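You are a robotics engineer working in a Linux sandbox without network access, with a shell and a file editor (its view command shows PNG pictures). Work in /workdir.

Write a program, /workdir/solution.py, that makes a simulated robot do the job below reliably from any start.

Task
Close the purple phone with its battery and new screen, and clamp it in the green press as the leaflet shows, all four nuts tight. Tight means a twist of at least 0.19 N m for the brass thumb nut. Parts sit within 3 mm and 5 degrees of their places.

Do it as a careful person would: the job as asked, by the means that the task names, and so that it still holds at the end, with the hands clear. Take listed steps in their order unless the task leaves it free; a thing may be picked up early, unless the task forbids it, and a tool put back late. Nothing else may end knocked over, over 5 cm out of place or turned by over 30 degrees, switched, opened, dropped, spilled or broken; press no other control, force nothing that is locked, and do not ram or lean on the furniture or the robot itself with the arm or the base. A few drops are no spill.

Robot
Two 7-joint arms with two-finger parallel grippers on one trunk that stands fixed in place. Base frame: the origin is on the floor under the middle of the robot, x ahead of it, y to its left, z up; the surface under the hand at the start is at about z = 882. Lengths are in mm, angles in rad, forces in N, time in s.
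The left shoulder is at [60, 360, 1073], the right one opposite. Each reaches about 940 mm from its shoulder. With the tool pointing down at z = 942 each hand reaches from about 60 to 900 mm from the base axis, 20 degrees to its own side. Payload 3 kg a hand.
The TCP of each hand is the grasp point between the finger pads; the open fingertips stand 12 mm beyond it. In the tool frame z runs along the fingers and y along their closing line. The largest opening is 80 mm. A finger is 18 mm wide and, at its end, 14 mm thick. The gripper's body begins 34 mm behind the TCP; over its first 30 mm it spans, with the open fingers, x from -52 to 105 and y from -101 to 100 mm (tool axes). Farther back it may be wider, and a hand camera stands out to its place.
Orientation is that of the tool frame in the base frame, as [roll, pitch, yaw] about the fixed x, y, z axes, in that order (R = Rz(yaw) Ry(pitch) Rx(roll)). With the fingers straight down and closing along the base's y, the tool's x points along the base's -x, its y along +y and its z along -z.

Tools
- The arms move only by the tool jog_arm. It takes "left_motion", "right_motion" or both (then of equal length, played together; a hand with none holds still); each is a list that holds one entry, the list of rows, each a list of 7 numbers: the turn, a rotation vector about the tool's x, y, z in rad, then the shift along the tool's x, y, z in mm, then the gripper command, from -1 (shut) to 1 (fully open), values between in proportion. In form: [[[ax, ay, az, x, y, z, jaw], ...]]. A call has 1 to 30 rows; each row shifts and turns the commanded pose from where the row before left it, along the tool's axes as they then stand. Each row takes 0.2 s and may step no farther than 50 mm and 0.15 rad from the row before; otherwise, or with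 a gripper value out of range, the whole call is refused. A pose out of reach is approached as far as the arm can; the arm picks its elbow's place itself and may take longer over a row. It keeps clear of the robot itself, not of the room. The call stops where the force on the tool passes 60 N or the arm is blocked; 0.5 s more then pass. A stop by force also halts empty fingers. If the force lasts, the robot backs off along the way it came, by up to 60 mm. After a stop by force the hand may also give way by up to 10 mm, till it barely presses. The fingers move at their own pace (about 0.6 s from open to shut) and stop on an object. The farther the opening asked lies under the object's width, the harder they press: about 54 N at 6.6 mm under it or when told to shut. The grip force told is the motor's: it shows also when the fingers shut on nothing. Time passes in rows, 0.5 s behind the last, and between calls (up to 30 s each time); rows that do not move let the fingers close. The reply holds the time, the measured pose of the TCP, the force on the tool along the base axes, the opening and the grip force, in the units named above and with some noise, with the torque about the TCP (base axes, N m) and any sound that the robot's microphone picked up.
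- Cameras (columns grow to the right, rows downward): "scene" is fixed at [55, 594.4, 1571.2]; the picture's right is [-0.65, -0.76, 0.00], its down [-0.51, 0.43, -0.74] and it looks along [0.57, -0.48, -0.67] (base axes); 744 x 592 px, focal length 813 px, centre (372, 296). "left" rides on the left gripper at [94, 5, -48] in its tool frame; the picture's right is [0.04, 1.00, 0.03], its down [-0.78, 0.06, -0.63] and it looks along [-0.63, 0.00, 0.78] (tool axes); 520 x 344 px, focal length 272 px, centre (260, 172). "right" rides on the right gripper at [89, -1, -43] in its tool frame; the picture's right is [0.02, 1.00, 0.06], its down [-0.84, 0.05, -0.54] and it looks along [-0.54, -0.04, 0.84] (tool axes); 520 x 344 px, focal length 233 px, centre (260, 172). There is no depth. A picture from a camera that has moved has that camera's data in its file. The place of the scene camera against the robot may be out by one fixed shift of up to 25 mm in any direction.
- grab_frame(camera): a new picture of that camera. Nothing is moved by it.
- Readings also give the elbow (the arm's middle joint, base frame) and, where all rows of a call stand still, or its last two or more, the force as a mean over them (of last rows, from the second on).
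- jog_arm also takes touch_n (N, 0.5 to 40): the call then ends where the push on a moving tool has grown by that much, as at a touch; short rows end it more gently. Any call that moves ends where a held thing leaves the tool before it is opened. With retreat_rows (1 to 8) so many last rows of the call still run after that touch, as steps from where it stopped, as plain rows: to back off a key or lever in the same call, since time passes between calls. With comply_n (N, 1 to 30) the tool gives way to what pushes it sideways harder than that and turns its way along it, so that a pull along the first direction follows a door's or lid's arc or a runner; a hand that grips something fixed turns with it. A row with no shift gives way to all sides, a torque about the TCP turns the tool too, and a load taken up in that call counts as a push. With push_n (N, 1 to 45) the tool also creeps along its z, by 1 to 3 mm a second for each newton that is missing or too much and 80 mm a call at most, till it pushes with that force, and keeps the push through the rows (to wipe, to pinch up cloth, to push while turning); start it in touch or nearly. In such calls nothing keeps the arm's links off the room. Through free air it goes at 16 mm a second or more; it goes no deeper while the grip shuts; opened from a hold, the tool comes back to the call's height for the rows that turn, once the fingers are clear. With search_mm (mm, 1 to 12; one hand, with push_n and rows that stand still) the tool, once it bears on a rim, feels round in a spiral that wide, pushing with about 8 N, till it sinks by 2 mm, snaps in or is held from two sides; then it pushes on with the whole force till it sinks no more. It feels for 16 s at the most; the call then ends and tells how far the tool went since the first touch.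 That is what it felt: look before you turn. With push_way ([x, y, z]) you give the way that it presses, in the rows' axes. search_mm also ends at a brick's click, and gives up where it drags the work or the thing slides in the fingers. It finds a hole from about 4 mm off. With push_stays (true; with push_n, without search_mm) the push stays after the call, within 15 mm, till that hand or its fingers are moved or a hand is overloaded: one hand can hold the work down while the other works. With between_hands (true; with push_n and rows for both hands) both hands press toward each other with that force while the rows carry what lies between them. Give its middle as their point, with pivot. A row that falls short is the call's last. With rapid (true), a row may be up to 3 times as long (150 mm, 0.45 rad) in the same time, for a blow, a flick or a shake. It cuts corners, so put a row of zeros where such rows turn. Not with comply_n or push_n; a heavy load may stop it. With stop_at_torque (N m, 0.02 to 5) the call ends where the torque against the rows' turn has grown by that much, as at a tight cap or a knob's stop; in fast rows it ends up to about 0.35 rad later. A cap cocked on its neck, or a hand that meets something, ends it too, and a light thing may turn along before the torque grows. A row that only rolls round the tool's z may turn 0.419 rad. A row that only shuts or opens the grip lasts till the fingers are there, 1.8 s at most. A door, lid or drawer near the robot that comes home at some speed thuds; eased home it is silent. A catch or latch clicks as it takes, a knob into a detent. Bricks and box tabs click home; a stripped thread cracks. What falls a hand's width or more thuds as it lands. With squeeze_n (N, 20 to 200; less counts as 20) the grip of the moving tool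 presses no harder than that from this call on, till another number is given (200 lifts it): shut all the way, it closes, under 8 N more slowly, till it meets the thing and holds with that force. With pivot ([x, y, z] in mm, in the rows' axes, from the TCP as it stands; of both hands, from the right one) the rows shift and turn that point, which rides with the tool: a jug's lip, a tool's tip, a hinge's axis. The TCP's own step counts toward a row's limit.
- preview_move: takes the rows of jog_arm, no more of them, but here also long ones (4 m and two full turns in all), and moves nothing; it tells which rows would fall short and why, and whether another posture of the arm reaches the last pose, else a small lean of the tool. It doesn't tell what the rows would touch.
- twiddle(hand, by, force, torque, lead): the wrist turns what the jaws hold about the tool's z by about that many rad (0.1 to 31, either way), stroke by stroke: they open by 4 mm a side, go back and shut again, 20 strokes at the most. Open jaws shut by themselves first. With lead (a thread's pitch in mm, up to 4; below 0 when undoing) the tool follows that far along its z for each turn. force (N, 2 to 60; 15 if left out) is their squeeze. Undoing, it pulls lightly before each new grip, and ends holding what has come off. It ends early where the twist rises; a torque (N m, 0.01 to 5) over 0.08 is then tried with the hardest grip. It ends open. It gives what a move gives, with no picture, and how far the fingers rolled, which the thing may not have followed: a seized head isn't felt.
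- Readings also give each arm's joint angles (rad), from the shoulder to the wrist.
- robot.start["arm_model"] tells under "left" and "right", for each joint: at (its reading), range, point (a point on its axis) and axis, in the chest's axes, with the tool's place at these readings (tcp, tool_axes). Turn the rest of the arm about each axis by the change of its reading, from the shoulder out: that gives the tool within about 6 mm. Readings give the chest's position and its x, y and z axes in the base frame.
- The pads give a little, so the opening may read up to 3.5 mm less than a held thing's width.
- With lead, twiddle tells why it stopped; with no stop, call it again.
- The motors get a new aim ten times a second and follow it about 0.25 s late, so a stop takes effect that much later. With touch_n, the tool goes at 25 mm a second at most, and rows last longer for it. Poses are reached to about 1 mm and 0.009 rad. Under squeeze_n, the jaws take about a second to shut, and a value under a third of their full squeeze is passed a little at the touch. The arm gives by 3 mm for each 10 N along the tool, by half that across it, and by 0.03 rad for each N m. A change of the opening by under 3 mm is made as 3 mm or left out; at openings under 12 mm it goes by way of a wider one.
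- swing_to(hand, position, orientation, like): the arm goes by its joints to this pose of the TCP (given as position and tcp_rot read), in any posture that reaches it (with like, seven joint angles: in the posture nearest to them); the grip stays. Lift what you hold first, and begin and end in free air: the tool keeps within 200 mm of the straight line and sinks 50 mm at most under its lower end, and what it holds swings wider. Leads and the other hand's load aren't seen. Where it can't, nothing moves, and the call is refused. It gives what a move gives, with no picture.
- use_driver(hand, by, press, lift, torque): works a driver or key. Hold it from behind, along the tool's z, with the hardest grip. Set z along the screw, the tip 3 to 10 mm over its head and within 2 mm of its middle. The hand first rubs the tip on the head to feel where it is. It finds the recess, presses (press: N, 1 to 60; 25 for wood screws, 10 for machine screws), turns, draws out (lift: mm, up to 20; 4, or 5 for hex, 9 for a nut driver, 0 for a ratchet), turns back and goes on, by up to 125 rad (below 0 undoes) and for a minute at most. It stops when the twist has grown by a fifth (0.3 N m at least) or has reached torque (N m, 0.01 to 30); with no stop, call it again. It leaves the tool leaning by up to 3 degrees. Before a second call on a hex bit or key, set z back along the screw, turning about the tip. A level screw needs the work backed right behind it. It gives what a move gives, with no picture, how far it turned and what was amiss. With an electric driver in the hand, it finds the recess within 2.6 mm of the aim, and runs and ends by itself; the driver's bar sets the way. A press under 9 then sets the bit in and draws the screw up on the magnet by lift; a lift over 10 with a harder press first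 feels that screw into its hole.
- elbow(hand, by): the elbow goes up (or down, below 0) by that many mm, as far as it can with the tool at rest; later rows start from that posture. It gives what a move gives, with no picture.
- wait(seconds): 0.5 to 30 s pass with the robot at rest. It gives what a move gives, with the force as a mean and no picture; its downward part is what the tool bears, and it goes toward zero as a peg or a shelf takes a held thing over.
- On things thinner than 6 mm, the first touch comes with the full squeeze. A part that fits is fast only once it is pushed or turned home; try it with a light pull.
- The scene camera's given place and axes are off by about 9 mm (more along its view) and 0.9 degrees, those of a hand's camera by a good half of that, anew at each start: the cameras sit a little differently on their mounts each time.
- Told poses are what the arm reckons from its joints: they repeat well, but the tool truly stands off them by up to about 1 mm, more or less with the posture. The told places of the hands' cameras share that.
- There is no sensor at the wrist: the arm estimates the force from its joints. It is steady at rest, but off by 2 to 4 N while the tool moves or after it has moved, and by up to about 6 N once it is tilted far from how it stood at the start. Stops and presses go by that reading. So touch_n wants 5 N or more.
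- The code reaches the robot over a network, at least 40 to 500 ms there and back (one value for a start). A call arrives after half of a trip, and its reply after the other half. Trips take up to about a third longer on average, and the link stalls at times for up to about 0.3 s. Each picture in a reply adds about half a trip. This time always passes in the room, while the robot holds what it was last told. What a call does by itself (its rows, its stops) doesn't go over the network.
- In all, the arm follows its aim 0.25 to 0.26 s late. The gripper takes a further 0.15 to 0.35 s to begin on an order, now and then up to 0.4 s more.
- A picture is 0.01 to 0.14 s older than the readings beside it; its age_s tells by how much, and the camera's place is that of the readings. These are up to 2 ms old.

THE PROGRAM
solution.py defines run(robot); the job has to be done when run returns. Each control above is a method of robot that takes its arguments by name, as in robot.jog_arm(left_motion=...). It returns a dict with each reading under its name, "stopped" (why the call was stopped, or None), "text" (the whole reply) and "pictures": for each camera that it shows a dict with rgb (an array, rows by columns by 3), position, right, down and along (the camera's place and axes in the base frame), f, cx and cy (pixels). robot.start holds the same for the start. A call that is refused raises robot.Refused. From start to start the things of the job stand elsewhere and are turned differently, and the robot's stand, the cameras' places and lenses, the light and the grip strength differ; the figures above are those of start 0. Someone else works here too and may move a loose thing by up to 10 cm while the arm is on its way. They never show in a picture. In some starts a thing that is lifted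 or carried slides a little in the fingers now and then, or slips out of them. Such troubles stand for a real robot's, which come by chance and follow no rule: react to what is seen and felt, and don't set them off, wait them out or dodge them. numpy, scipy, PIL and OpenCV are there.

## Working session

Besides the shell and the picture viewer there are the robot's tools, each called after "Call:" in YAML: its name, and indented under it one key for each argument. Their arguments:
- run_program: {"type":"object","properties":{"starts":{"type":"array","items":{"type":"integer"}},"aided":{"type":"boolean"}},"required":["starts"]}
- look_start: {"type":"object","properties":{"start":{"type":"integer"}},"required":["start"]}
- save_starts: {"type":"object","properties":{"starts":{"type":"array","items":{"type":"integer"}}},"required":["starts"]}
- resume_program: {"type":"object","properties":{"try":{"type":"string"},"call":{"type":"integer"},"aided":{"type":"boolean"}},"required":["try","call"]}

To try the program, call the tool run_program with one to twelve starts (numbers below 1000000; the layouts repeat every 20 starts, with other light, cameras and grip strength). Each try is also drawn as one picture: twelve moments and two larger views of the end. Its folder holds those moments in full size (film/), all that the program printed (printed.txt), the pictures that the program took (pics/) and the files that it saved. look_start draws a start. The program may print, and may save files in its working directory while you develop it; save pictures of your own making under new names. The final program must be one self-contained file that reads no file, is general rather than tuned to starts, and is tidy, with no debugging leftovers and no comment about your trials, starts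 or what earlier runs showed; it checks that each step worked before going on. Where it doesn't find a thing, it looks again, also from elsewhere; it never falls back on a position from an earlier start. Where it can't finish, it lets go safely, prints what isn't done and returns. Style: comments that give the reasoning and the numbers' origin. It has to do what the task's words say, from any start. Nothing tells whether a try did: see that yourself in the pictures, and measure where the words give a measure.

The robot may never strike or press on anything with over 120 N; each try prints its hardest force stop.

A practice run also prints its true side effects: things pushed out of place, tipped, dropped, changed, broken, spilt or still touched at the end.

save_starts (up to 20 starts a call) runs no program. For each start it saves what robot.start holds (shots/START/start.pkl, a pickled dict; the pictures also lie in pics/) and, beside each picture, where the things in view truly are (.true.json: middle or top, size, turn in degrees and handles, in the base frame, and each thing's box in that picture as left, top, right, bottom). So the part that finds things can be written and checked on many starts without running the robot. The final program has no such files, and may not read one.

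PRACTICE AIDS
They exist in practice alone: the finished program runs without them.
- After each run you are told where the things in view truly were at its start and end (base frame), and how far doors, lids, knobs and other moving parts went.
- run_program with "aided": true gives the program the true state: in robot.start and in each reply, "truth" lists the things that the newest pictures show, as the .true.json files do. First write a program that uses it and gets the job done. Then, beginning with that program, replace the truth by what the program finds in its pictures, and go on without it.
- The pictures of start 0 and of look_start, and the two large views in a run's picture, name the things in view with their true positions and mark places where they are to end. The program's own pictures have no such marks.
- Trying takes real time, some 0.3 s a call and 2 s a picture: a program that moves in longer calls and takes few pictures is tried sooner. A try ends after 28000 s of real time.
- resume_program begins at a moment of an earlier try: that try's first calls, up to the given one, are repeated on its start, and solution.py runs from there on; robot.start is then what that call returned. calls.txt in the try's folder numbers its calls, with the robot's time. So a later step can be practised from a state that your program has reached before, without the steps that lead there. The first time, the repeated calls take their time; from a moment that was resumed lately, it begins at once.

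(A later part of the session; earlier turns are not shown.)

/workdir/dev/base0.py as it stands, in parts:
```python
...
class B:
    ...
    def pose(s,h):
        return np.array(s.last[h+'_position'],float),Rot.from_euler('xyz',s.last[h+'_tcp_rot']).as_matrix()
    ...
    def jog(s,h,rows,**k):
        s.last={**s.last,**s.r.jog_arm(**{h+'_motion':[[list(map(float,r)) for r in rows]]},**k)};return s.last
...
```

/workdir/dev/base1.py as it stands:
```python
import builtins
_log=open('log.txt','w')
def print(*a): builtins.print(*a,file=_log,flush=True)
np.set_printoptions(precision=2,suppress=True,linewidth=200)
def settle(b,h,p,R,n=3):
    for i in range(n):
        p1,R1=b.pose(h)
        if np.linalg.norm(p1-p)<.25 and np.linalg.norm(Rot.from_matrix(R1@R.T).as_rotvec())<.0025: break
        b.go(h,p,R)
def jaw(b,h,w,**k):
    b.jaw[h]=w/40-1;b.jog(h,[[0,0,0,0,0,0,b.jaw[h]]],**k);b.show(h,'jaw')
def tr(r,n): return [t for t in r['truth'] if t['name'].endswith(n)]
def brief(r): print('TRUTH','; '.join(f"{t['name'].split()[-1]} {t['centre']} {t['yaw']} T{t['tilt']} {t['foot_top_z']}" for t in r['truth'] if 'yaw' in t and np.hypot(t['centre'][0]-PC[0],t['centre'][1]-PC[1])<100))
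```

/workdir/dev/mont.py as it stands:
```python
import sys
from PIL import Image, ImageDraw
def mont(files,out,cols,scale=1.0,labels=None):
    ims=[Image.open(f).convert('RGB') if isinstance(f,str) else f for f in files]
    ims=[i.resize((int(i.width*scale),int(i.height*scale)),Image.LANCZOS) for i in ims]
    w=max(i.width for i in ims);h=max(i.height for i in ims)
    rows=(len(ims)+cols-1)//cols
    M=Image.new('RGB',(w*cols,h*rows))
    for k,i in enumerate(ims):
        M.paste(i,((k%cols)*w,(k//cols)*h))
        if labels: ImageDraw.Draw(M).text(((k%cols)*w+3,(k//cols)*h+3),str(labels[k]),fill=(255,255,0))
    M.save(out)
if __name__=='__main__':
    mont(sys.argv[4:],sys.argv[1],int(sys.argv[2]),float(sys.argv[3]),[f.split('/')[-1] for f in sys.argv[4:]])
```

```bash
cd /workdir/runs/006_start4; python3 - <<'E'
import re
L=open('log.txt').read().split('\n')
for i,l in enumerate(L):
    m=re.match(r'(.*) t ([\d.]+) (\[.*?\]) (\[.*?\]) F (\[.*?\]) T (\[.*?\]) w (\S+) (\S+) (.*)',l)
    if m:
        if i<24 or not l.startswith('go') or m[9]!='None': print(re.sub(' +',' ',m[1]),m[2],m[3] if m[1]=='tw' else '',m[5],m[7],m[8],m[9][:70] if m[9]!='None' else '')
    elif l.startswith('TRUTH'):
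        s=set(l[6:].split('; '));print('  T',s-globals().get('old',set()));old=globals().get('old',set())|s
    elif l.strip() and not l.startswith(':'): print(l[:300])
E
```

```text
go [ 400. 450. 1150.] err [-0.5 0.3 0.5] [-0. -0. -0.] 1.4  [1.6, -0.9, -1.8] 80.1 0.1 
go [ 426. -65. 1000.] err [ 0. -0.2 0.3] [-0. -0. -0.] 2.9  [1.7, -0.6, -0.6] 66.0 0.0 
go [426. -65. 936.] err [0.1 0.2 0.2] [0. 0. 0.] 4.2  [1.0, -0.2, -0.7] 66.0 0.0 
go [426. -65. 913.] err [-0.2 -0.1 0.3] [0. 0. 0.] 5.2  [0.3, -0.8, 0.5] 66.0 0.1 
go [426. -65. 913.] err [-0.2 -0.3 -0.8] [-0. -0. -0.01] 6.0  [0.7, 0.1, -0.5] 66.0 0.1 
go [426. -65. 913.] err [-0.2 0.8 0.1] [-0. -0.01 0. ] 6.8  [0.9, 0.7, -0.8] 66.0 0.1 
go [426. -65. 913.] err [-0.1 0. 0.3] [0. 0. 0.] 7.5  [1.1, 0.3, -1.1] 66.0 0.1 
go [426. -65. 901.] err [ 0. -0.1 -0.1] [ 0. 0. -0.01] 8.9  [0.3, -0.6, 0.7] 66.0 0.1 
go [426. -65. 901.] err [-0.1 -0.1 -0.1] [ 0. -0.01 0. ] 9.7  [1.6, 0.6, 0.6] 66.0 0.1 
go [426. -65. 901.] err [0.2 0.2 0.2] [-0.01 0. 0. ] 10.4  [-0.2, 0.5, 0.4] 66.0 0.0 
go [426. -65. 901.] err [-0.2 -0.2 -0.1] [-0. -0.01 -0.01] 11.2  [0.5, -0.4, -0.6] 66.0 0.1 
jaw 12.7  [0.5, -0.3, -0.6] 55.4 19.7 
go [ 426. -65. 1000.] err [ 0.2 -0.3 1. ] [0. 0. 0.] 14.3  [0.1, -0.3, -1.3] 55.4 18.9 
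go [ 381. 130. 1000.] err [ 0.1 -0.2 -0.6] [0. 0. 0.] 16.3  [1.1, -0.3, -1.1] 55.4 19.0 
go [381. 130. 926.2] err [-0.3 -0.1 -0.5] [-0. -0. -0.] 17.6  [1.1, 0.4, -1.2] 55.4 19.2 
go [381. 130. 926.2] err [ 0.7 -1. 0.2] [-0. 0. -0.] 18.4  [0.6, 0.3, -0.3] 55.4 19.1 
go [381. 130. 926.2] err [-0.1 0.2 0.3] [-0. 0. -0.] 19.1  [0.5, 0.3, -0.5] 55.4 19.2 
go [381. 130. 926.2] err [-0.1 0.2 0.3] [-0. 0. -0.] 19.9  [0.5, 0.3, -0.5] 55.4 18.9 
go [381. 130. 898.2] err [0.1 1. 2.2] [ 0. -0. 0.] 24.1  [0.0, 0.4, -1.6] 20.3 13.3 stopped in row 15 (right hand): the force on the tool changed by as mu
  T {'pad [382.0, 131.0, 903.0] 5.0 T0 [893.0, 913.0]', 'press [381.0, 130.0, 903.0] 5.0 T0 [875.0, 931.0]'}
jaw 26.1  [0.3, 0.0, -1.1] 63.7 0.1 
go [381. 130. 941.2] err [-0.6 -0.1 -0.1] [0. 0. 0.] 27.3  [0.7, 0.1, -1.0] 63.7 0.0 
  T {'pad [381.0, 130.0, 891.0] 5.0 T0 [888.0, 894.0]'}
go [ 381. 130. 1000.] err [ 1.1 -1. -0.4] [ 0. -0. 0.] 28.4  [0.1, -1.8, -1.3] 63.7 0.0 
jaw 42.3  [-0.5, -0.9, -0.8] 55.4 20.3 
go [381. 130. 903.9] err [-0.2 0.1 3.4] [-0. -0. 0.] 52.9  [0.7, 0.5, 0.3] 55.4 19.7 stopped in row 14 (left hand): the force on the tool changed by as muc
  T {'phone [381.0, 130.0, 898.0] 5.0 T0 [894.0, 902.0]'}
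jaw 54.2  [1.0, 0.2, 0.4] 63.4 0.0 
  T {'phone [381.0, 130.0, 898.0] 5.0 T0 [894.0, 901.0]'}
jaw 70.0  [1.0, -0.2, -0.9] 46.3 18.4 
go [390.9 130.9 905.8] err [-0.1 0. 8. ] [0. 0. 0.] 81.7  [1.5, -0.4, -0.5] 46.3 18.2 stopped in row 13 (right hand): the force on the tool changed by as mu
  T {'battery [391.0, 131.0, 903.0] 6.0 T1 [901.0, 906.0]'}
jaw 83.0  [1.6, -0.4, -0.9] 55.4 0.0 
  T {'battery [391.0, 131.0, 899.0] 5.0 T0 [897.0, 900.0]'}
jaw 95.9  [0.8, 0.2, -1.2] 54.9 17.8 
go [381. 130. 909.4] err [ 0.6 -0.4 4.2] [0. 0. 0.01] 106.9  [1.4, -0.3, -0.6] 54.9 18.1 stopped in row 14 (right hand): the force on the tool changed by as mu
  T {'screen [381.0, 130.0, 904.0] 5.0 T0 [903.0, 905.0]'}
jaw 108.8  [1.4, -0.2, -0.8] 64.0 0.0 
  T {'screen [381.0, 130.0, 903.0] 5.0 T0 [901.0, 904.0]'}
jaw 122.9  [1.5, -0.6, -0.4] 55.4 17.2 
go [381. 130. 913.3] err [ 0.4 -0.2 2.9] [ 0. -0. 0.] 135.7  [0.6, -1.0, 0.1] 55.4 16.6 stopped in row 15 (right hand): the force on the tool changed by as mu
  T {'screen [381.0, 130.0, 902.0] 5.0 T0 [901.0, 904.0]', 'pad [381.0, 130.0, 907.0] 5.0 T0 [904.0, 910.0]'}
jaw 137.3  [0.7, -1.2, -0.3] 63.4 0.1 
  T {'pad [381.0, 130.0, 907.0] 5.0 T0 [904.0, 909.0]'}
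jaw 151.9  [-3.2, -1.9, 1.3] 19.0 49.1 
  T {'plate [382.0, 131.0, 925.0] -175.0 T0 [909.0, 942.0]'}
jaw 165.8  [1.0, 0.6, -0.6] 25.0 0.1 
  T {'plate [382.0, 131.0, 925.0] -175.0 T0 [909.0, 941.0]', 'pad [381.0, 130.0, 906.0] 5.0 T0 [904.0, 909.0]'}
jaw 183.0  [1.1, 0.7, 0.7] 17.4 18.8 
go [309.4 164.6 924.6] err [-0.3 -0.7 5.2] [0. 0.01 0. ] 194.6  [-0.7, 0.0, -0.2] 17.4 17.8 stopped in row 14 (left hand): the force on the tool changed by as muc
  T {'spacer [309.0, 164.0, 921.0] -12.0 T0 [917.0, 924.0]'}
jaw 196.0  [-0.8, 0.1, -0.3] 27.3 0.1 
  T {'spacer [309.0, 163.0, 921.0] -12.0 T0 [917.0, 924.0]'}
jaw 211.2  [1.7, 0.1, -2.2] 17.2 17.7 
go [452.6 95.4 924.6] err [-0.4 0.2 5.8] [0. 0. 0.] 223.0  [0.1, 1.8, 0.8] 17.2 17.3 stopped in row 15 (left hand): the force on the tool changed by as muc
  T {'spacer [453.0, 95.0, 921.0] 113.0 T0 [917.0, 924.0]', 'plate [382.0, 130.0, 925.0] -175.0 T0 [909.0, 941.0]'}
jaw 224.2  [0.2, 1.6, 0.6] 27.0 0.1 
  T set()
jaw 238.5  [0.2, 0.9, -0.4] 26.0 17.4 
go [309.4 164.6 942.6] err [0.5 0.5 2. ] [-0. -0. -0.] 248.2  [1.1, 1.3, -0.9] 26.0 17.9 stopped in row 7 (left hand): the force on the tool changed by as much
  T {'nut [309.0, 165.0, 937.0] -39.0 T0 [930.0, 944.0]', 'pad [381.0, 131.0, 891.0] 5.0 T0 [888.0, 894.0]'}
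tw 268.4 [309.5, 165.0, 943.3] [-1.4, -0.1, 0.3] 40.8 0.0 
fingers rolled: 6.283
strokes: 3
  T {'nut [309.0, 165.0, 936.0] -39.0 T0 [929.0, 942.0]'}
tw 334.0 [309.1, 164.8, 940.3] [0.1, -0.9, -0.4] 40.8 0.1 
fingers rolled: 17.453
strokes: 7
  T {'battery [390.0, 131.0, 899.0] 5.0 T0 [897.0, 900.0]', 'nut [309.0, 165.0, 932.0] 40.0 T0 [926.0, 939.0]'}
tw 406.4 [309.0, 164.9, 937.1] [-0.5, -0.1, 0.1] 40.3 0.1 the twist at the wrist rose to the torque asked for
fingers rolled: 14.277
strokes: 7
stopped: the twist at the wrist rose to the torque asked for
  T {'screen [380.0, 131.0, 903.0] 5.0 T1 [901.0, 904.0]', 'pad [380.0, 131.0, 907.0] 6.0 T1 [903.0, 911.0]', 'battery [390.0, 131.0, 899.0] 5.0 T0 [897.0, 901.0]', 'plate [381.0, 132.0, 926.0] -175.0 T2 [908.0, 944.0]', 'nut [309.0, 165.0, 930.0] -44.0 T0 [923.0, 936.0]', 'phone [380.0, 130.0, 898.0] 5.0 T0 [894.0, 902.0]', 'spacer [308.0, 164.0, 919.0] -13.0 T0 [916.0, 923.0]'}
jaw 407.8  [-0.6, -0.1, 0.1] 36.1 0.0 
  T set()
jaw 424.2  [0.5, 0.1, 0.2] 25.5 18.8 
go [452.6 95.4 942.6] err [-0.7 0.6 3. ] [ 0. -0. -0.01] 433.8  [1.4, -0.9, 0.6] 24.7 18.5 stopped in row 7 (left hand): the force on the tool changed by as much
  T {'plate [381.0, 131.0, 926.0] -175.0 T2 [908.0, 944.0]', 'spacer [452.0, 95.0, 923.0] 113.0 T2 [919.0, 927.0]', 'spacer [309.0, 164.0, 919.0] -14.0 T0 [916.0, 923.0]', 'screen [380.0, 130.0, 903.0] 5.0 T1 [901.0, 904.0]', 'pad [381.0, 130.0, 907.0] 5.0 T1 [903.0, 911.0]', 'nut [452.0, 96.0, 937.0] 158.0 T0 [930.0, 944.0]', 'nut [310.0, 165.0, 930.0] -45.0 T0 [923.0, 936.0]'}
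tw 453.7 [452.0, 96.2, 944.6] [0.2, -0.4, -0.4] 38.5 0.0 
fingers rolled: 6.283
strokes: 3
  T {'nut [452.0, 96.0, 936.0] 159.0 T0 [929.0, 942.0]', 'spacer [309.0, 164.0, 919.0] -13.0 T0 [916.0, 923.0]', 'nut [310.0, 165.0, 930.0] -44.0 T0 [923.0, 936.0]', 'spacer [452.0, 96.0, 923.0] 113.0 T2 [919.0, 927.0]'}
tw 531.4 [452.4, 96.1, 941.7] [-0.2, 0.1, -1.6] 38.5 0.0 
fingers rolled: 16.109
strokes: 7
  T {'nut [452.0, 95.0, 933.0] -80.0 T0 [926.0, 939.0]', 'nut [310.0, 165.0, 930.0] -39.0 T0 [923.0, 937.0]', 'battery [390.0, 131.0, 899.0] 5.0 T1 [896.0, 901.0]', 'phone [381.0, 130.0, 898.0] 5.0 T1 [893.0, 902.0]', 'spacer [309.0, 164.0, 919.0] -14.0 T1 [916.0, 923.0]', 'pad [381.0, 130.0, 907.0] 5.0 T1 [903.0, 910.0]', 'spacer [451.0, 95.0, 922.0] 112.0 T1 [918.0, 926.0]', 'plate [381.0, 131.0, 926.0] -175.0 T1 [908.0, 943.0]'}
tw 556.9 [452.2, 96.1, 941.7] [1.1, 1.8, -0.6] 39.3 0.0 the twist at the wrist rose to the torque asked for
fingers rolled: 0.471
strokes: 2
stopped: the twist at the wrist rose to the torque asked for
  T {'nut [452.0, 95.0, 933.0] -117.0 T0 [926.0, 939.0]', 'spacer [309.0, 164.0, 920.0] -14.0 T1 [916.0, 923.0]', 'nut [310.0, 165.0, 930.0] -32.0 T0 [923.0, 937.0]'}
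jaw 558.1  [1.1, 1.9, -0.5] 35.1 0.1 
  T set()
```

```bash
cd /workdir/runs/006_start4; ls -l --time-style=full-iso solution.py log.txt ../../solution.py| cut -c30-; python3 - <<'E'
import sys; sys.path.insert(0,'/workdir/dev')
from mont import mont
from PIL import Image
n='pad1_hover pad1_down bat_hover bat_after screen_hover plate_hover spacer0_over spacer0_hover spacer1_hover nut0_hover nut1_down nut1_after'.split()
mont([Image.open(f'{k}.png').rotate(180) for k in n],'/workdir/tmp/b.png',3,1.1,n)
E
```

```text
6 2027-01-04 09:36:57.845200638 +0000 ../../solution.py
4 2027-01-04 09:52:45.184430686 +0000 log.txt
6 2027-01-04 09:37:16.588460830 +0000 solution.py
```

View /workdir/tmp/b.png

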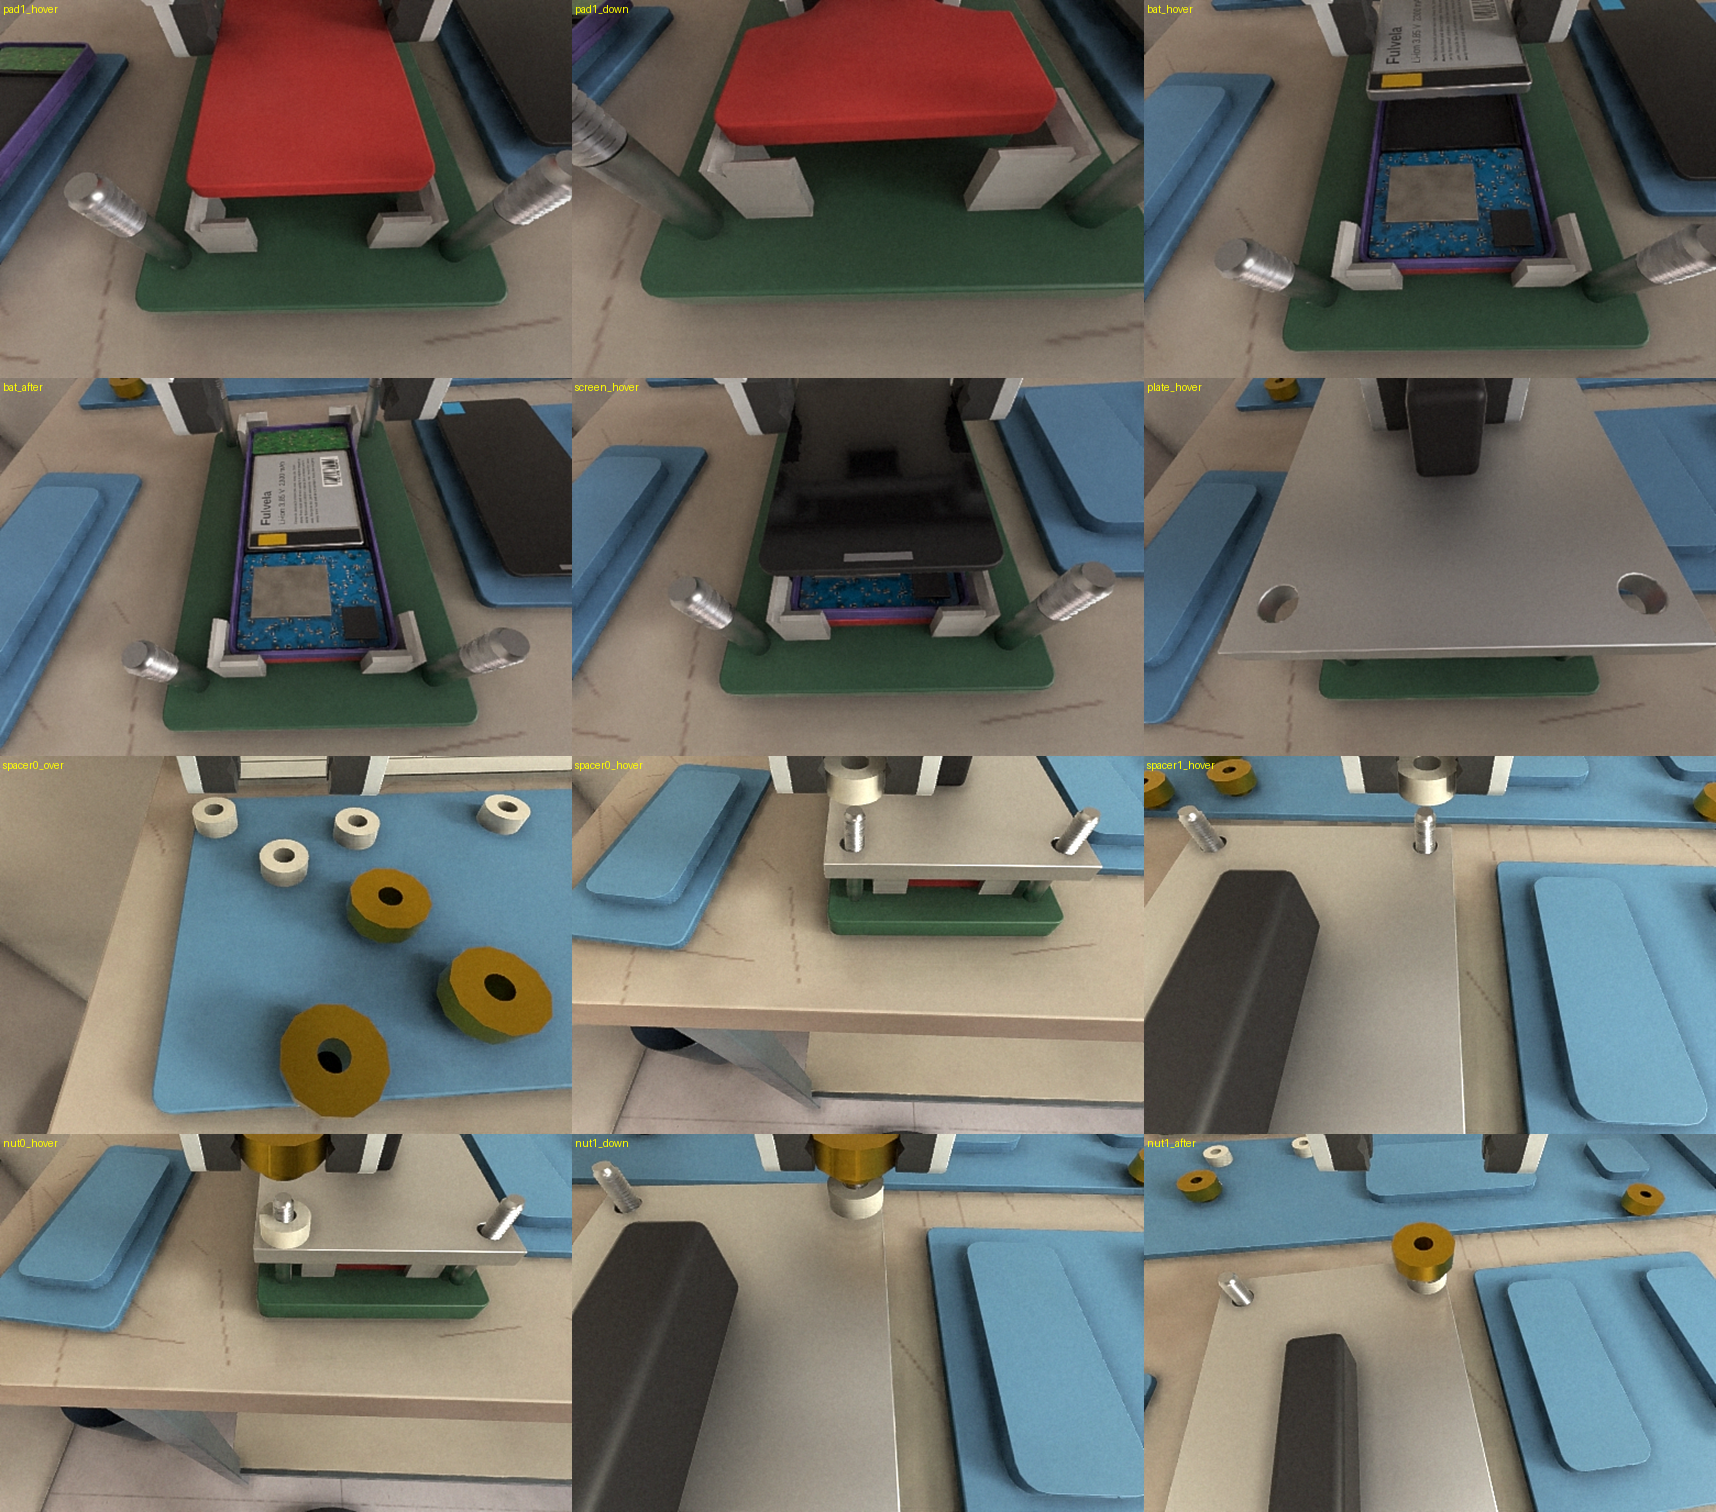

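```bash
cd /workdir/runs; ls -l --time-style=full-iso 005_start*/solution.py 005_start*/printed.txt 005_start*/l_press0.png 005_start*/j1.png 003*/solution.py 003*/printed.txt| cut -c30-; cd 006_start4; python3 - <<'E'
import pickle,os
P=pickle.load(open('pics.pkl','rb'))
t0=os.path.getmtime('solution.py')
print([(k,round(p['state']['time']),round(os.path.getmtime(k+'.png')-t0)) for k,p in P.items() if 'high' in k or 'nut' in k])
E
grep -n -B3 -A1 twiddle calls.txt | tr '\n' ' '; tail -3 calls.txt
```

```text
38 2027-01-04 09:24:30.048368731 +0000 003_start4/printed.txt
10 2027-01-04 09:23:52.189655746 +0000 003_start4/solution.py
76 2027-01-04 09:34:04.032389709 +0000 005_start0/j1.png
64 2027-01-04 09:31:55.936385027 +0000 005_start0/l_press0.png
90 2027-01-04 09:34:17.473283697 +0000 005_start0/printed.txt
13 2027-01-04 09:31:50.285705690 +0000 005_start0/solution.py
33 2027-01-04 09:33:44.284388987 +0000 005_start9/j1.png
02 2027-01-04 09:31:59.272385149 +0000 005_start9/l_press0.png
60 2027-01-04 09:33:54.813958227 +0000 005_start9/printed.txt
13 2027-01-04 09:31:54.879191526 +0000 005_start9/solution.py
[('pad1_high', 3, 3), ('phone_high', 33, 36), ('bat_high', 60, 68), ('screen_high', 86, 105), ('pad2_high', 113, 139), ('plate_high', 143, 174), ('spacer0_high', 173, 214), ('spacer1_high', 201, 246), ('nut0_high', 228, 282), ('nut0_over', 230, 284), ('nut0_grip', 238, 291), ('nut0_held', 242, 297), ('nut0_hover', 246, 301), ('nut0_down', 248, 306), ('nut0_tw0', 268, 348), ('nut0_tw1', 334, 463), ('nut0_tw2', 406, 606), ('nut0_after', 409, 608), ('nut1_high', 415, 613), ('nut1_over', 416, 614), ('nut1_grip', 424, 622), ('nut1_held', 428, 627), ('nut1_hover', 431, 632), ('nut1_down', 434, 638), ('nut1_tw0', 454, 678), ('nut1_tw1', 531, 848), ('nut1_tw2', 557, 926),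 ('nut1_after', 559, 928)]
250-250 246.0 s grab_frame 251-251 248.2 s jog_arm 252-252 248.2 s grab_frame 253:253 268.4 s twiddle 254-254 268.5 s grab_frame 255:255 334.0 s twiddle 256-256 334.1 s grab_frame 257:257 406.4 s twiddle 258-258 406.4 s grab_frame -- 284-284 431.5 s grab_frame 285-285 433.8 s jog_arm 286-286 433.9 s grab_frame 287:287 453.7 s twiddle 288-288 453.8 s grab_frame 289:289 531.4 s twiddle 290-290 531.5 s grab_frame 291:291 556.9 s twiddle 292-292 557.0 s grab_frame 294 559.2 s jog_arm
295 559.3 s grab_frame
296 560.2 s jog_arm
```

```bash
cd /workdir; cat dev/base0.py dev/base1.py - > solution.py <<'E'
def run(robot):
    global PC
    PC=np.array([381,130,900.]);h='left'
    b=B(robot);robot.grab_frame(camera='scene');robot.grab_frame(camera='right')
    def st(tag):
        l=b.last;p,R=b.pose(h)
        print(tag,l['time'],p,'q7',l['left_joint angles'][6],'F',l['left_ft_force'],'Tz',l['left_ft_torque'][2],'w',l['left_gripper_width'],l['left_finger_force'],[(t['centre'][2],t['yaw']) for t in tr(l,'nut')+tr(l,'press') if t['centre'][0]<470],(l['stopped'] or '')[:60],[x for x in l['text'].split('\n') if 'sound' in x])
    J=lambda w:w/40-1
    b.jog(h,[[0,0,.3,0,0,.3*.19,-1]]*8,squeeze_n=20);st('first')
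    for k in range(9):
        b.jog(h,[[0,0,0,0,0,0,J(34)]]+[[0,0,-.41,0,0,0,J(34)]]*11);st('back')
        b.jog(h,[[0,0,0,0,0,0,-1]]);st('grip')
        b.jog(h,[[0,0,.41,0,0,.41*.19,-1]]*11,stop_at_torque=.12);st('turn')
        if b.last['stopped'] and k>1:break
    b.jog(h,[[0,0,0,0,0,0,J(34)]]);st('open')
    q=b.last['left_joint angles'][6]
    b.jog(h,[[0,0,(q-1)/12,0,0,0,J(34)]]*12);st('back')
    for k in range(5):b.jog(h,[[0,0,.1,0,0,0,J(34)]]);st('free')
    b.jog(h,[[0,0,0,0,0,0,-1]],squeeze_n=200);st('grip');t0=b.last['left_ft_torque'][2]
    for k in range(20):
        b.jog(h,[[0,0,.1,0,0,0,-1]]);st('tight')
        if b.last['left_ft_torque'][2]-t0>.45:break
    b.last=robot.wait(seconds=2);st('wait')
    b.jog(h,[[0,0,0,0,0,0,J(34)]]);st('open')
    for k in range(3):b.last=robot.wait(seconds=8);st('wait')
    for k in range(3):b.jog(h,[[0,0,-.05,0,0,0,J(34)]]);st('free-')
    b.jog(h,[[0,0,0,0,0,0,-1]]);st('grip')
    for k in range(10):b.jog(h,[[0,0,-.03,0,0,0,-1]]);st('undo')
E
```

```text
(no output)
```

Call:
resume_program:
  try: "006_start4"
  call: 285
  aided: true

```text
start 4: the program ran to its end; ended at 524 s after 59 calls; force stops 0; side effects: pr nut is still touched; picture: runs/007_start4/film.png
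truly, at the start (base frame, mm): green screen press middle [381.0, 130.0, 903.0], turned 5.0 degrees; red press pad middle [426.0, -65.0, 891.0], turned 4.0 degrees; open purple phone middle [355.0, 271.0, 890.0], turned -2.0 degrees; pouch battery middle [607.0, -81.0, 889.0], turned 9.0 degrees; replacement screen middle [421.0, 23.0, 889.0], turned 4.0 degrees; red press pad middle [612.0, -167.0, 890.0], turned 4.0 degrees; pressure plate middle [598.0, 77.0, 903.0], turned 96.0 degrees; nylon spacer middle [626.0, 319.0, 884.0], turned 108.0 degrees; nylon spacer middle [620.0, 257.0, 884.0], turned -56.0 degrees; nylon spacer middle [631.0, 188.0, 884.0], turned 23.0 degrees; nylon spacer middle [598.0, 288.0, 884.0], turned -17.0 degrees; brass thumb nut middle [572.0, 253.0, 887.0], turned 105.0 degrees; brass thumb nut middle [543.0, -71.0, 887.0], turned -145.0 degrees; brass thumb nut middle [522.0, 275.0, 887.0], turned -46.0 degrees; brass thumb nut middle [540.0, 229.0, 887.0], turned 142.0 degrees; phone mat middle [355.0, 271.0, 881.0], turned -92.0 degrees
truly, at the end (base frame, mm): green screen press middle [381.0, 130.0, 903.0], turned 5.0 degrees; open purple phone middle [381.0, 130.0, 898.0], turned 5.0 degrees; pressure plate middle [381.0, 131.0, 926.0], turned -175.0 degrees; nylon spacer middle [452.0, 95.0, 923.0], turned 113.0 degrees; nylon spacer middle [620.0, 257.0, 884.0], turned -56.0 degrees; nylon spacer middle [631.0, 188.0, 884.0], turned 23.0 degrees; nylon spacer middle [309.0, 164.0, 919.0], turned -14.0 degrees; brass thumb nut middle [572.0, 253.0, 887.0], turned 105.0 degrees; brass thumb nut middle [543.0, -71.0, 887.0], turned -145.0 degrees; brass thumb nut middle [310.0, 165.0, 930.0], turned -45.0 degrees; brass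 thumb nut middle [452.0, 95.0, 935.0], turned -106.0 degrees; screen mat middle [424.0, -20.0, 881.0], turned -86.0 degrees; press parts mat middle [596.0, 60.0, 881.0], turned -86.0 degrees; phone mat middle [355.0, 271.0, 881.0], turned -92.0 degrees; bath lid middle [581.0, -397.0, 989.0], turned to -0.0 degrees (shut 0.0, open 105.0); corroded circuit board middle [376.0, -170.0, 876.0], turned 107.0 degrees
truly, parts that move: bath lid turns from 0 (shut) to 105 (open) degrees: -0 at the start, -0 to -0 on the way, -0 at the end
```

```bash
cd /workdir; d=$(ls -d runs/* | tail -1); echo $d; cat $d/log.txt | sed 's/\.0\([,)]\)/\1/g'
```

```text
runs/007_start4
first 436.2 [452.7  96.5 945.2] q7 -1.731 F [1.2, 3.6, -0.5] Tz 0.2 w 24.4 18.2 [(930, -45), (936, 21), (903, 5)]  []
back 441.4 [452.2  95.3 944.3] q7 2.019 F [-0.4, 0.5, 0.4] Tz -0.01 w 34.6 0.0 [(930, -45), (936, 21), (903, 5)]  []
grip 442.7 [452.7  95.3 944.4] q7 2.007 F [0, 1.2, 0.0] Tz 0.02 w 25.2 18.6 [(930, -45), (936, 21), (903, 5)]  []
turn 444.9 [451.9  95.5 944.1] q7 0.716 F [-0.3, 1.5, -1.2] Tz 0.07 w 25.0 18.3 [(930, -45), (936, -57), (903, 5)] stopped in row 4 (left hand): the torque grew by the amount  []
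back 448.0 [452.2  95.6 944.1] q7 2.075 F [0.4, 1.7, 0.4] Tz 0.1 w 34.1 0.1 [(930, -45), (936, -57), (903, 5)]  []
grip 449.5 [452.5  95.7 944.2] q7 2.075 F [0, 0.8, -0.6] Tz 0.07 w 25.2 18.5 [(930, -45), (936, -57), (903, 5)]  []
turn 451.7 [452.3  95.8 943.8] q7 0.204 F [1.2, 0.7, -0.1] Tz 0.12 w 25.2 18.1 [(930, -45), (936, -167), (903, 5)] stopped in row 6 (left hand): the torque grew by the amount  []
back 454.3 [452.2  96.5 943.7] q7 2.072 F [0.2, 0.3, -0.5] Tz 0.04 w 34.3 0.0 [(930, -45), (936, -167), (903, 5)]  []
grip 455.8 [452.   96.4 943.7] q7 2.073 F [0.1, 0.5, -0.5] Tz 0.08 w 25.2 18.6 [(930, -45), (936, -167), (903, 5)]  []
turn 459.4 [452.4  95.3 943.2] q7 -1.349 F [-0.2, -0.4, -1.3] Tz 0.07 w 25.2 18.7 [(930, -45), (935, -8), (903, 5)] stopped in row 9 (left hand): the torque grew by the amount  []
open 460.5 [452.4  95.3 943.2] q7 -1.349 F [0.4, 0.1, -1.1] Tz 0.07 w 34.3 0.0 [(930, -45), (935, -8), (903, 5)]  []
back 463.5 [452.6  95.5 943.7] q7 0.958 F [0.9, 0.9, -0.9] Tz 0.07 w 34.3 0.1 [(930, -45), (935, -8), (903, 5)]  []
free 464.3 [453.2  96.  943.2] q7 0.857 F [1.1, 1.1, -1.4] Tz 0.1 w 34.3 0.0 [(930, -45), (935, -8), (903, 5)]  []
free 465.0 [452.3  95.3 943.5] q7 0.754 F [2.2, 0.8, -1.3] Tz -0.1 w 34.3 0.1 [(930, -45), (935, -8), (903, 5)]  []
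free 465.8 [452.4  95.7 943.3] q7 0.66 F [0.7, -0.2, 0.2] Tz 0.08 w 34.3 0.0 [(930, -45), (935, -8), (903, 5)]  []
free 466.5 [452.5  95.6 943.3] q7 0.559 F [0.3, -1.6, -1.0] Tz 0.05 w 34.3 0.0 [(930, -45), (935, -8), (903, 5)]  []
free 467.3 [452.6  95.7 943.3] q7 0.463 F [-0.8, 0.5, -0.9] Tz 0.12 w 34.3 0.1 [(930, -45), (935, -8), (903, 5)]  []
grip 468.4 [452.5  95.8 943.3] q7 0.461 F [-1, 1.1, -1.3] Tz 0.1 w 25.5 49.0 [(930, -45), (935, -8), (903, 5)]  []
tight 469.2 [452.5  95.8 943.3] q7 0.365 F [0, 0.7, 0.1] Tz 0.15 w 25.5 49.4 [(930, -45), (935, -14), (903, 5)]  []
tight 470.0 [452.3  95.8 943.4] q7 0.262 F [-1, -0.1, 0.8] Tz 0.09 w 25.5 49.0 [(930, -45), (935, -20), (903, 5)]  []
tight 470.7 [452.3  95.7 943.3] q7 0.169 F [1.3, 1.1, -0.3] Tz 0.01 w 25.5 49.4 [(930, -45), (935, -25), (903, 5)]  []
tight 471.5 [452.3  95.8 943.3] q7 0.072 F [0.6, -0.1, -0.7] Tz 0.21 w 25.5 48.7 [(930, -45), (935, -31), (903, 5)]  []
tight 472.2 [452.3  95.8 943.3] q7 -0.033 F [1.9, -0.1, -0.3] Tz 0.05 w 25.5 48.6 [(930, -45), (935, -37), (903, 5)]  []
tight 473.0 [452.3  95.8 943.3] q7 -0.127 F [2.2, 0.7, -0.3] Tz 0.14 w 25.5 48.9 [(930, -45), (935, -42), (903, 5)]  []
tight 473.8 [452.3  95.8 943.3] q7 -0.222 F [1, 0.2, -0.5] Tz 0.19 w 25.5 48.8 [(930, -45), (935, -48), (903, 5)]  []
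tight 474.5 [452.3  95.8 943.2] q7 -0.325 F [1.2, 1.3, -0.3] Tz 0.03 w 25.5 48.7 [(930, -45), (935, -54), (903, 5)]  []
tight 475.3 [452.3  95.7 943.2] q7 -0.417 F [0.3, 1.2, 0.6] Tz 0.11 w 25.5 48.6 [(930, -45), (935, -59), (903, 5)]  []
tight 476.0 [452.3  95.7 943.2] q7 -0.515 F [0.3, 1.4, -0.7] Tz -0.06 w 25.5 49.1 [(930, -45), (935, -65), (903, 5)]  []
tight 476.8 [452.3  95.7 943.2] q7 -0.618 F [1.2, -0.6, 0.1] Tz 0.05 w 25.5 48.8 [(930, -45), (935, -71), (903, 5)]  []
tight 477.6 [452.3  95.7 943.2] q7 -0.71 F [1.3, -0.9, -0.1] Tz 0.08 w 25.5 49.1 [(930, -45), (935, -77), (903, 5)]  []
tight 478.3 [452.3  95.8 943.1] q7 -0.812 F [2, 0.3, -0.8] Tz 0.14 w 25.5 48.9 [(930, -45), (935, -82), (903, 5)]  []
tight 479.1 [452.3  95.7 943.1] q7 -0.911 F [0.4, -1.2, 0.7] Tz -0.08 w 25.5 48.5 [(930, -45), (935, -88), (903, 5)]  []
tight 479.8 [452.3  95.7 943.1] q7 -1.0 F [-1.4, -0.6, 0.0] Tz 0.1 w 25.5 48.5 [(930, -45), (935, -94), (903, 5)]  []
tight 480.6 [452.3  95.7 943.1] q7 -1.105 F [2.2, 0.7, 0.3] Tz 0.15 w 25.5 49.4 [(930, -45), (935, -100), (903, 5)]  []
tight 481.4 [452.3  95.7 943.1] q7 -1.196 F [0.4, 0.1, 0.2] Tz 0.07 w 25.5 49.1 [(930, -45), (935, -105), (903, 5)]  []
tight 482.1 [452.3  95.7 943. ] q7 -1.295 F [2.5, -1.4, -0.7] Tz 0.04 w 25.5 48.6 [(930, -45), (935, -111), (903, 5)]  []
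tight 482.9 [452.3  95.7 943. ] q7 -1.395 F [0.6, 0.4, 0.5] Tz -0.01 w 25.5 49.5 [(930, -45), (935, -117), (903, 5)]  []
tight 483.6 [452.3  95.8 943. ] q7 -1.487 F [0.9, -0.1, 0.0] Tz 0.12 w 25.5 49.2 [(930, -45), (935, -122), (903, 5)]  []
wait 486.2 [452.3  95.8 943. ] q7 -1.487 F [-0.1, 0, 0.5] Tz 0.1 w 25.5 48.9 [(930, -45), (935, -122), (903, 5)]  []
open 487.4 [452.3  95.8 943. ] q7 -1.487 F [0.7, 0.1, -0.1] Tz 0.1 w 34.3 0.1 [(930, -45), (935, -122), (903, 5)]  []
wait 495.9 [452.3  95.8 943. ] q7 -1.487 F [0.6, 0.1, -0.2] Tz 0.09 w 34.3 0.0 [(930, -45), (935, -122), (903, 5)]  []
wait 504.5 [452.3  95.7 943. ] q7 -1.487 F [0.8, 0.4, 0.0] Tz 0.1 w 34.3 0.1 [(930, -45), (935, -122), (903, 5)]  []
wait 513.0 [452.3  95.8 943. ] q7 -1.487 F [0.6, 0.2, -0.2] Tz 0.1 w 34.3 0.1 [(930, -45), (935, -122), (903, 5)]  []
free- 513.8 [452.3  95.8 943. ] q7 -1.436 F [0.8, 1.1, 0.1] Tz 0.06 w 34.3 0.0 [(930, -45), (935, -122), (903, 5)]  []
free- 514.6 [452.3  95.8 943. ] q7 -1.395 F [0.1, 2.4, -2.1] Tz 0.01 w 34.3 0.0 [(930, -45), (935, -122), (903, 5)]  []
free- 515.3 [452.3  95.8 943. ] q7 -1.342 F [0, 1, -2.1] Tz -0.02 w 34.3 0.0 [(930, -45), (935, -122), (903, 5)]  []
grip 516.5 [452.3  95.8 943. ] q7 -1.34 F [0, 0.8, -2.0] Tz -0.03 w 24.7 49.3 [(930, -45), (935, -122), (903, 5)]  []
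undo 517.2 [452.3  95.8 943. ] q7 -1.316 F [0, 1.9, -0.4] Tz 0.14 w 24.7 48.9 [(930, -45), (935, -121), (903, 5)]  []
undo 518.0 [452.3  95.8 943. ] q7 -1.286 F [0.6, 0.7, -0.7] Tz 0.12 w 24.7 48.8 [(930, -45), (935, -119), (903, 5)]  []
undo 518.8 [452.3  95.8 943. ] q7 -1.262 F [1.2, 0.7, -0.1] Tz 0.15 w 24.7 49.2 [(930, -45), (935, -118), (903, 5)]  []
undo 519.5 [452.3  95.8 943. ] q7 -1.23 F [1.2, 0, -0.2] Tz 0.06 w 24.7 49.3 [(930, -45), (935, -116), (903, 5)]  []
undo 520.3 [452.3  95.8 943. ] q7 -1.199 F [0.9, 1, -0.4] Tz 0.16 w 24.7 49.3 [(930, -45), (935, -114), (903, 5)]  []
undo 521.0 [452.3  95.8 943. ] q7 -1.168 F [0.3, 0.5, -0.1] Tz 0.14 w 24.7 48.7 [(930, -45), (935, -112), (903, 5)]  []
undo 521.8 [452.3  95.8 943. ] q7 -1.141 F [0.9, 1.4, -0.6] Tz 0.06 w 24.7 48.8 [(930, -45), (935, -111), (903, 5)]  []
undo 522.5 [452.3  95.8 943. ] q7 -1.114 F [1.7, 0.4, -0.7] Tz 0.03 w 24.7 49.0 [(930, -45), (935, -109), (903, 5)]  []
undo 523.3 [452.3  95.8 943. ] q7 -1.082 F [2.2, 1.9, -0.1] Tz 0.09 w 24.7 49.1 [(930, -45), (935, -107), (903, 5)]  []
undo 524.1 [452.3  95.8 943. ] q7 -1.059 F [2, 1, -0.5] Tz 0.03 w 24.7 48.9 [(930, -45), (935, -106), (903, 5)]  []
```

```bash
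cd /workdir; python3 - <<'E'
s=open('solution.py').read()
s=s[:s.index("    b.jog(h,[[0,0,.3,")]+'''
    def back(to=1.8):
        q=b.last['left_joint angles'][6];n=int(abs(q-to)/.41)+1
        b.jog(h,[[0,0,0,0,0,0,J(34)]]+[[0,0,(q-to)/n,0,0,0,J(34)]]*n)
    b.jog(h,[[0,0,.3,0,0,.3*.19,-1]]*8,squeeze_n=20);st('first')
    for k in range(9):
        back()
        b.jog(h,[[0,0,0,0,0,0,-1]]+[[0,0,.41,0,0,.41*.19,-1]]*12,stop_at_torque=.3);st('turn')
        if b.last['stopped'] and k>1:break
    b.jog(h,[[0,0,0,0,0,0,J(34)]]);st('open')
    back(0)
    for k in range(8):
        b.jog(h,[[0,0,0,0,0,0,-1]]+[[0,0,.1,0,0,0,-1]]*2,squeeze_n=200);st('tight');t0=b.last['left_ft_torque'][2]
        b.last=robot.wait(seconds=1);st('wait')
        b.jog(h,[[0,0,0,0,0,0,J(34)]]);st('open')
        if t0-b.last['left_ft_torque'][2]>.45:break
    for k in range(2):b.last=robot.wait(seconds=8);st('wait')
    b.jog(h,[[0,0,0,0,0,0,-1]]);st('grip')
    for k in range(6):b.jog(h,[[0,0,-.03,0,0,0,-1]]);st('undo')
'''
open('solution.py','w').write(s)
E
```

```text
(no output)
```

Call:
resume_program:
  try: "006_start4"
  call: 285
  aided: true

```text
start 4: the program ran to its end; ended at 531 s after 46 calls; force stops 0; side effects: pr nut is still touched; picture: runs/008_start4/film.png
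truly, at the start (base frame, mm): green screen press middle [381.0, 130.0, 903.0], turned 5.0 degrees; red press pad middle [426.0, -65.0, 891.0], turned 4.0 degrees; open purple phone middle [355.0, 271.0, 890.0], turned -2.0 degrees; pouch battery middle [607.0, -81.0, 889.0], turned 9.0 degrees; replacement screen middle [421.0, 23.0, 889.0], turned 4.0 degrees; red press pad middle [612.0, -167.0, 890.0], turned 4.0 degrees; pressure plate middle [598.0, 77.0, 903.0], turned 96.0 degrees; nylon spacer middle [626.0, 319.0, 884.0], turned 108.0 degrees; nylon spacer middle [620.0, 257.0, 884.0], turned -56.0 degrees; nylon spacer middle [631.0, 188.0, 884.0], turned 23.0 degrees; nylon spacer middle [598.0, 288.0, 884.0], turned -17.0 degrees; brass thumb nut middle [572.0, 253.0, 887.0], turned 105.0 degrees; brass thumb nut middle [543.0, -71.0, 887.0], turned -145.0 degrees; brass thumb nut middle [522.0, 275.0, 887.0], turned -46.0 degrees; brass thumb nut middle [540.0, 229.0, 887.0], turned 142.0 degrees; phone mat middle [355.0, 271.0, 881.0], turned -92.0 degrees
truly, at the end (base frame, mm): green screen press middle [381.0, 130.0, 903.0], turned 5.0 degrees; pressure plate middle [381.0, 131.0, 926.0], turned -175.0 degrees; nylon spacer middle [452.0, 95.0, 922.0], turned 112.0 degrees; nylon spacer middle [620.0, 257.0, 884.0], turned -56.0 degrees; nylon spacer middle [631.0, 188.0, 884.0], turned 23.0 degrees; brass thumb nut middle [572.0, 253.0, 887.0], turned 105.0 degrees; brass thumb nut middle [543.0, -71.0, 887.0], turned -145.0 degrees; brass thumb nut middle [452.0, 95.0, 933.0], turned -84.0 degrees; screen mat middle [424.0, -20.0, 881.0], turned -86.0 degrees; press parts mat middle [596.0, 60.0, 881.0], turned -86.0 degrees; phone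 mat middle [355.0, 271.0, 881.0], turned -92.0 degrees; bath lid middle [581.0, -397.0, 989.0], turned to -0.0 degrees (shut 0.0, open 105.0); corroded circuit board middle [376.0, -170.0, 876.0], turned 107.0 degrees; corroded circuit board middle [353.0, -302.0, 876.0], turned 93.0 degrees; ultrasonic cleaning bath middle [556.0, -399.0, 930.0], turned -86.0 degrees; bath run key middle [490.0, -466.0, 927.0], slid to -0.0 (shut 0.0, open 2.0)
truly, parts that move: bath lid turns from 0 (shut) to 105 (open) degrees: -0 at the start, -0 to -0 on the way, -0 at the end; bath run key slides from 0 (shut) to 2 (open) mm: -0 at the start, -0 to -0 on the way, -0 at the end
```

```bash
cd /workdir; d=$(ls -d runs/* | tail -1); echo $d; cat $d/log.txt | sed 's/\.0\([,)]\)/\1/g; s/, (903, 5)//; s/\[45[0-9. ]*\]//; s/F \[[^]]*\]//'
```

```text
runs/008_start4
first 436.2  q7 -1.728  Tz 0.17 w 24.4 18.0 [(930, -45), (936, 21)]  []
turn 444.2  q7 -3.122  Tz 0.1 w 26.0 16.2 [(930, -44), (936, 99)]  []
turn 451.7  q7 -3.124  Tz 0.11 w 24.7 18.6 [(930, -44), (935, 176)]  []
turn 461.4  q7 -3.119  Tz 0.08 w 24.7 18.2 [(930, -44), (934, -105)]  []
turn 470.4  q7 -2.716  Tz 0.05 w 25.7 18.8 [(930, -38), (933, -4)] stopped in row 13 (left hand): the torque grew by the amount []
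open 471.9  q7 -2.719  Tz 0.03 w 33.8 0.1 [(930, -38), (933, -4)]  []
tight 475.4  q7 -0.206  Tz 0.04 w 24.4 48.9 [(930, -36), (933, -15)]  []
wait 476.9  q7 -0.204  Tz 0.01 w 24.4 48.8 [(930, -36), (933, -15)]  []
open 477.9  q7 -0.204  Tz 0.0 w 34.6 0.0 [(930, -36), (933, -15)]  []
tight 479.5  q7 -0.405  Tz 0.19 w 24.4 49.3 [(930, -36), (933, -27)]  []
wait 481.0  q7 -0.405  Tz 0.16 w 24.4 49.1 [(930, -36), (933, -27)]  []
open 482.0  q7 -0.405  Tz 0.1 w 34.6 0.0 [(930, -36), (933, -27)]  []
tight 483.6  q7 -0.599  Tz 0.16 w 24.4 49.1 [(930, -36), (933, -38)]  []
wait 485.1  q7 -0.599  Tz 0.16 w 24.4 48.4 [(930, -36), (933, -38)]  []
open 486.5  q7 -0.599  Tz 0.12 w 34.6 0.2 [(930, -36), (933, -38)]  []
tight 488.1  q7 -0.798  Tz 0.18 w 24.4 49.2 [(930, -36), (933, -50)]  []
wait 489.6  q7 -0.799  Tz 0.13 w 24.4 49.1 [(930, -36), (933, -50)]  []
open 490.8  q7 -0.799  Tz 0.08 w 34.6 0.1 [(930, -36), (933, -50)]  []
tight 492.3  q7 -1.0  Tz 0.21 w 24.4 49.1 [(930, -35), (933, -61)]  []
wait 493.9  q7 -1.002  Tz 0.15 w 24.4 48.9 [(930, -35), (933, -61)]  []
open 495.1  q7 -1.002  Tz 0.03 w 34.6 0.0 [(930, -34), (933, -60)]  []
tight 496.6  q7 -1.196  Tz 0.14 w 24.7 48.6 [(930, -34), (933, -71)]  []
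wait 498.2  q7 -1.197  Tz 0.1 w 24.7 49.0 [(930, -34), (933, -71)]  []
open 499.3  q7 -1.203  Tz -0.06 w 34.6 0.2 [(930, -33), (933, -71)]  []
tight 500.7  q7 -1.393  Tz 0.24 w 24.7 49.1 [(930, -33), (933, -82)]  []
wait 502.3  q7 -1.396  Tz 0.18 w 24.7 49.4 [(930, -33), (933, -83)]  []
open 503.2  q7 -1.401  Tz 0.03 w 34.6 0.0 [(930, -33), (933, -82)]  []
tight 504.8  q7 -1.588  Tz 0.37 w 24.7 49.5 [(930, -32), (933, -93)]  []
wait 506.3  q7 -1.593  Tz 0.26 w 24.7 49.4 [(930, -32), (933, -94)]  []
open 508.2  q7 -1.593  Tz 0.16 w 33.8 0.0 [(930, -32), (933, -94)]  []
wait 516.8  q7 -1.593  Tz 0.16 w 33.8 0.1 [(930, -32), (933, -94)]  []
wait 525.3  q7 -1.593  Tz 0.17 w 33.8 0.1 [(930, -32), (933, -94)]  []
grip 526.5  q7 -1.593  Tz 0.17 w 24.7 49.2 [(930, -32), (933, -94)]  []
undo 527.3  q7 -1.569  Tz 0.14 w 24.7 48.9 [(930, -32), (933, -92)]  []
undo 528.0  q7 -1.541  Tz 0.1 w 24.7 49.5 [(930, -32), (933, -91)]  []
undo 528.8  q7 -1.508  Tz -0.01 w 24.7 49.2 [(930, -33), (933, -89)]  []
undo 529.5  q7 -1.484  Tz 0.09 w 24.7 48.9 [(930, -33), (933, -87)]  []
undo 530.3  q7 -1.445  Tz 0.01 w 24.7 48.9 [(930, -33), (933, -85)]  []
undo 531.0  q7 -1.422  Tz 0.08 w 24.7 49.0 [(930, -33), (933, -84)]  []
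```

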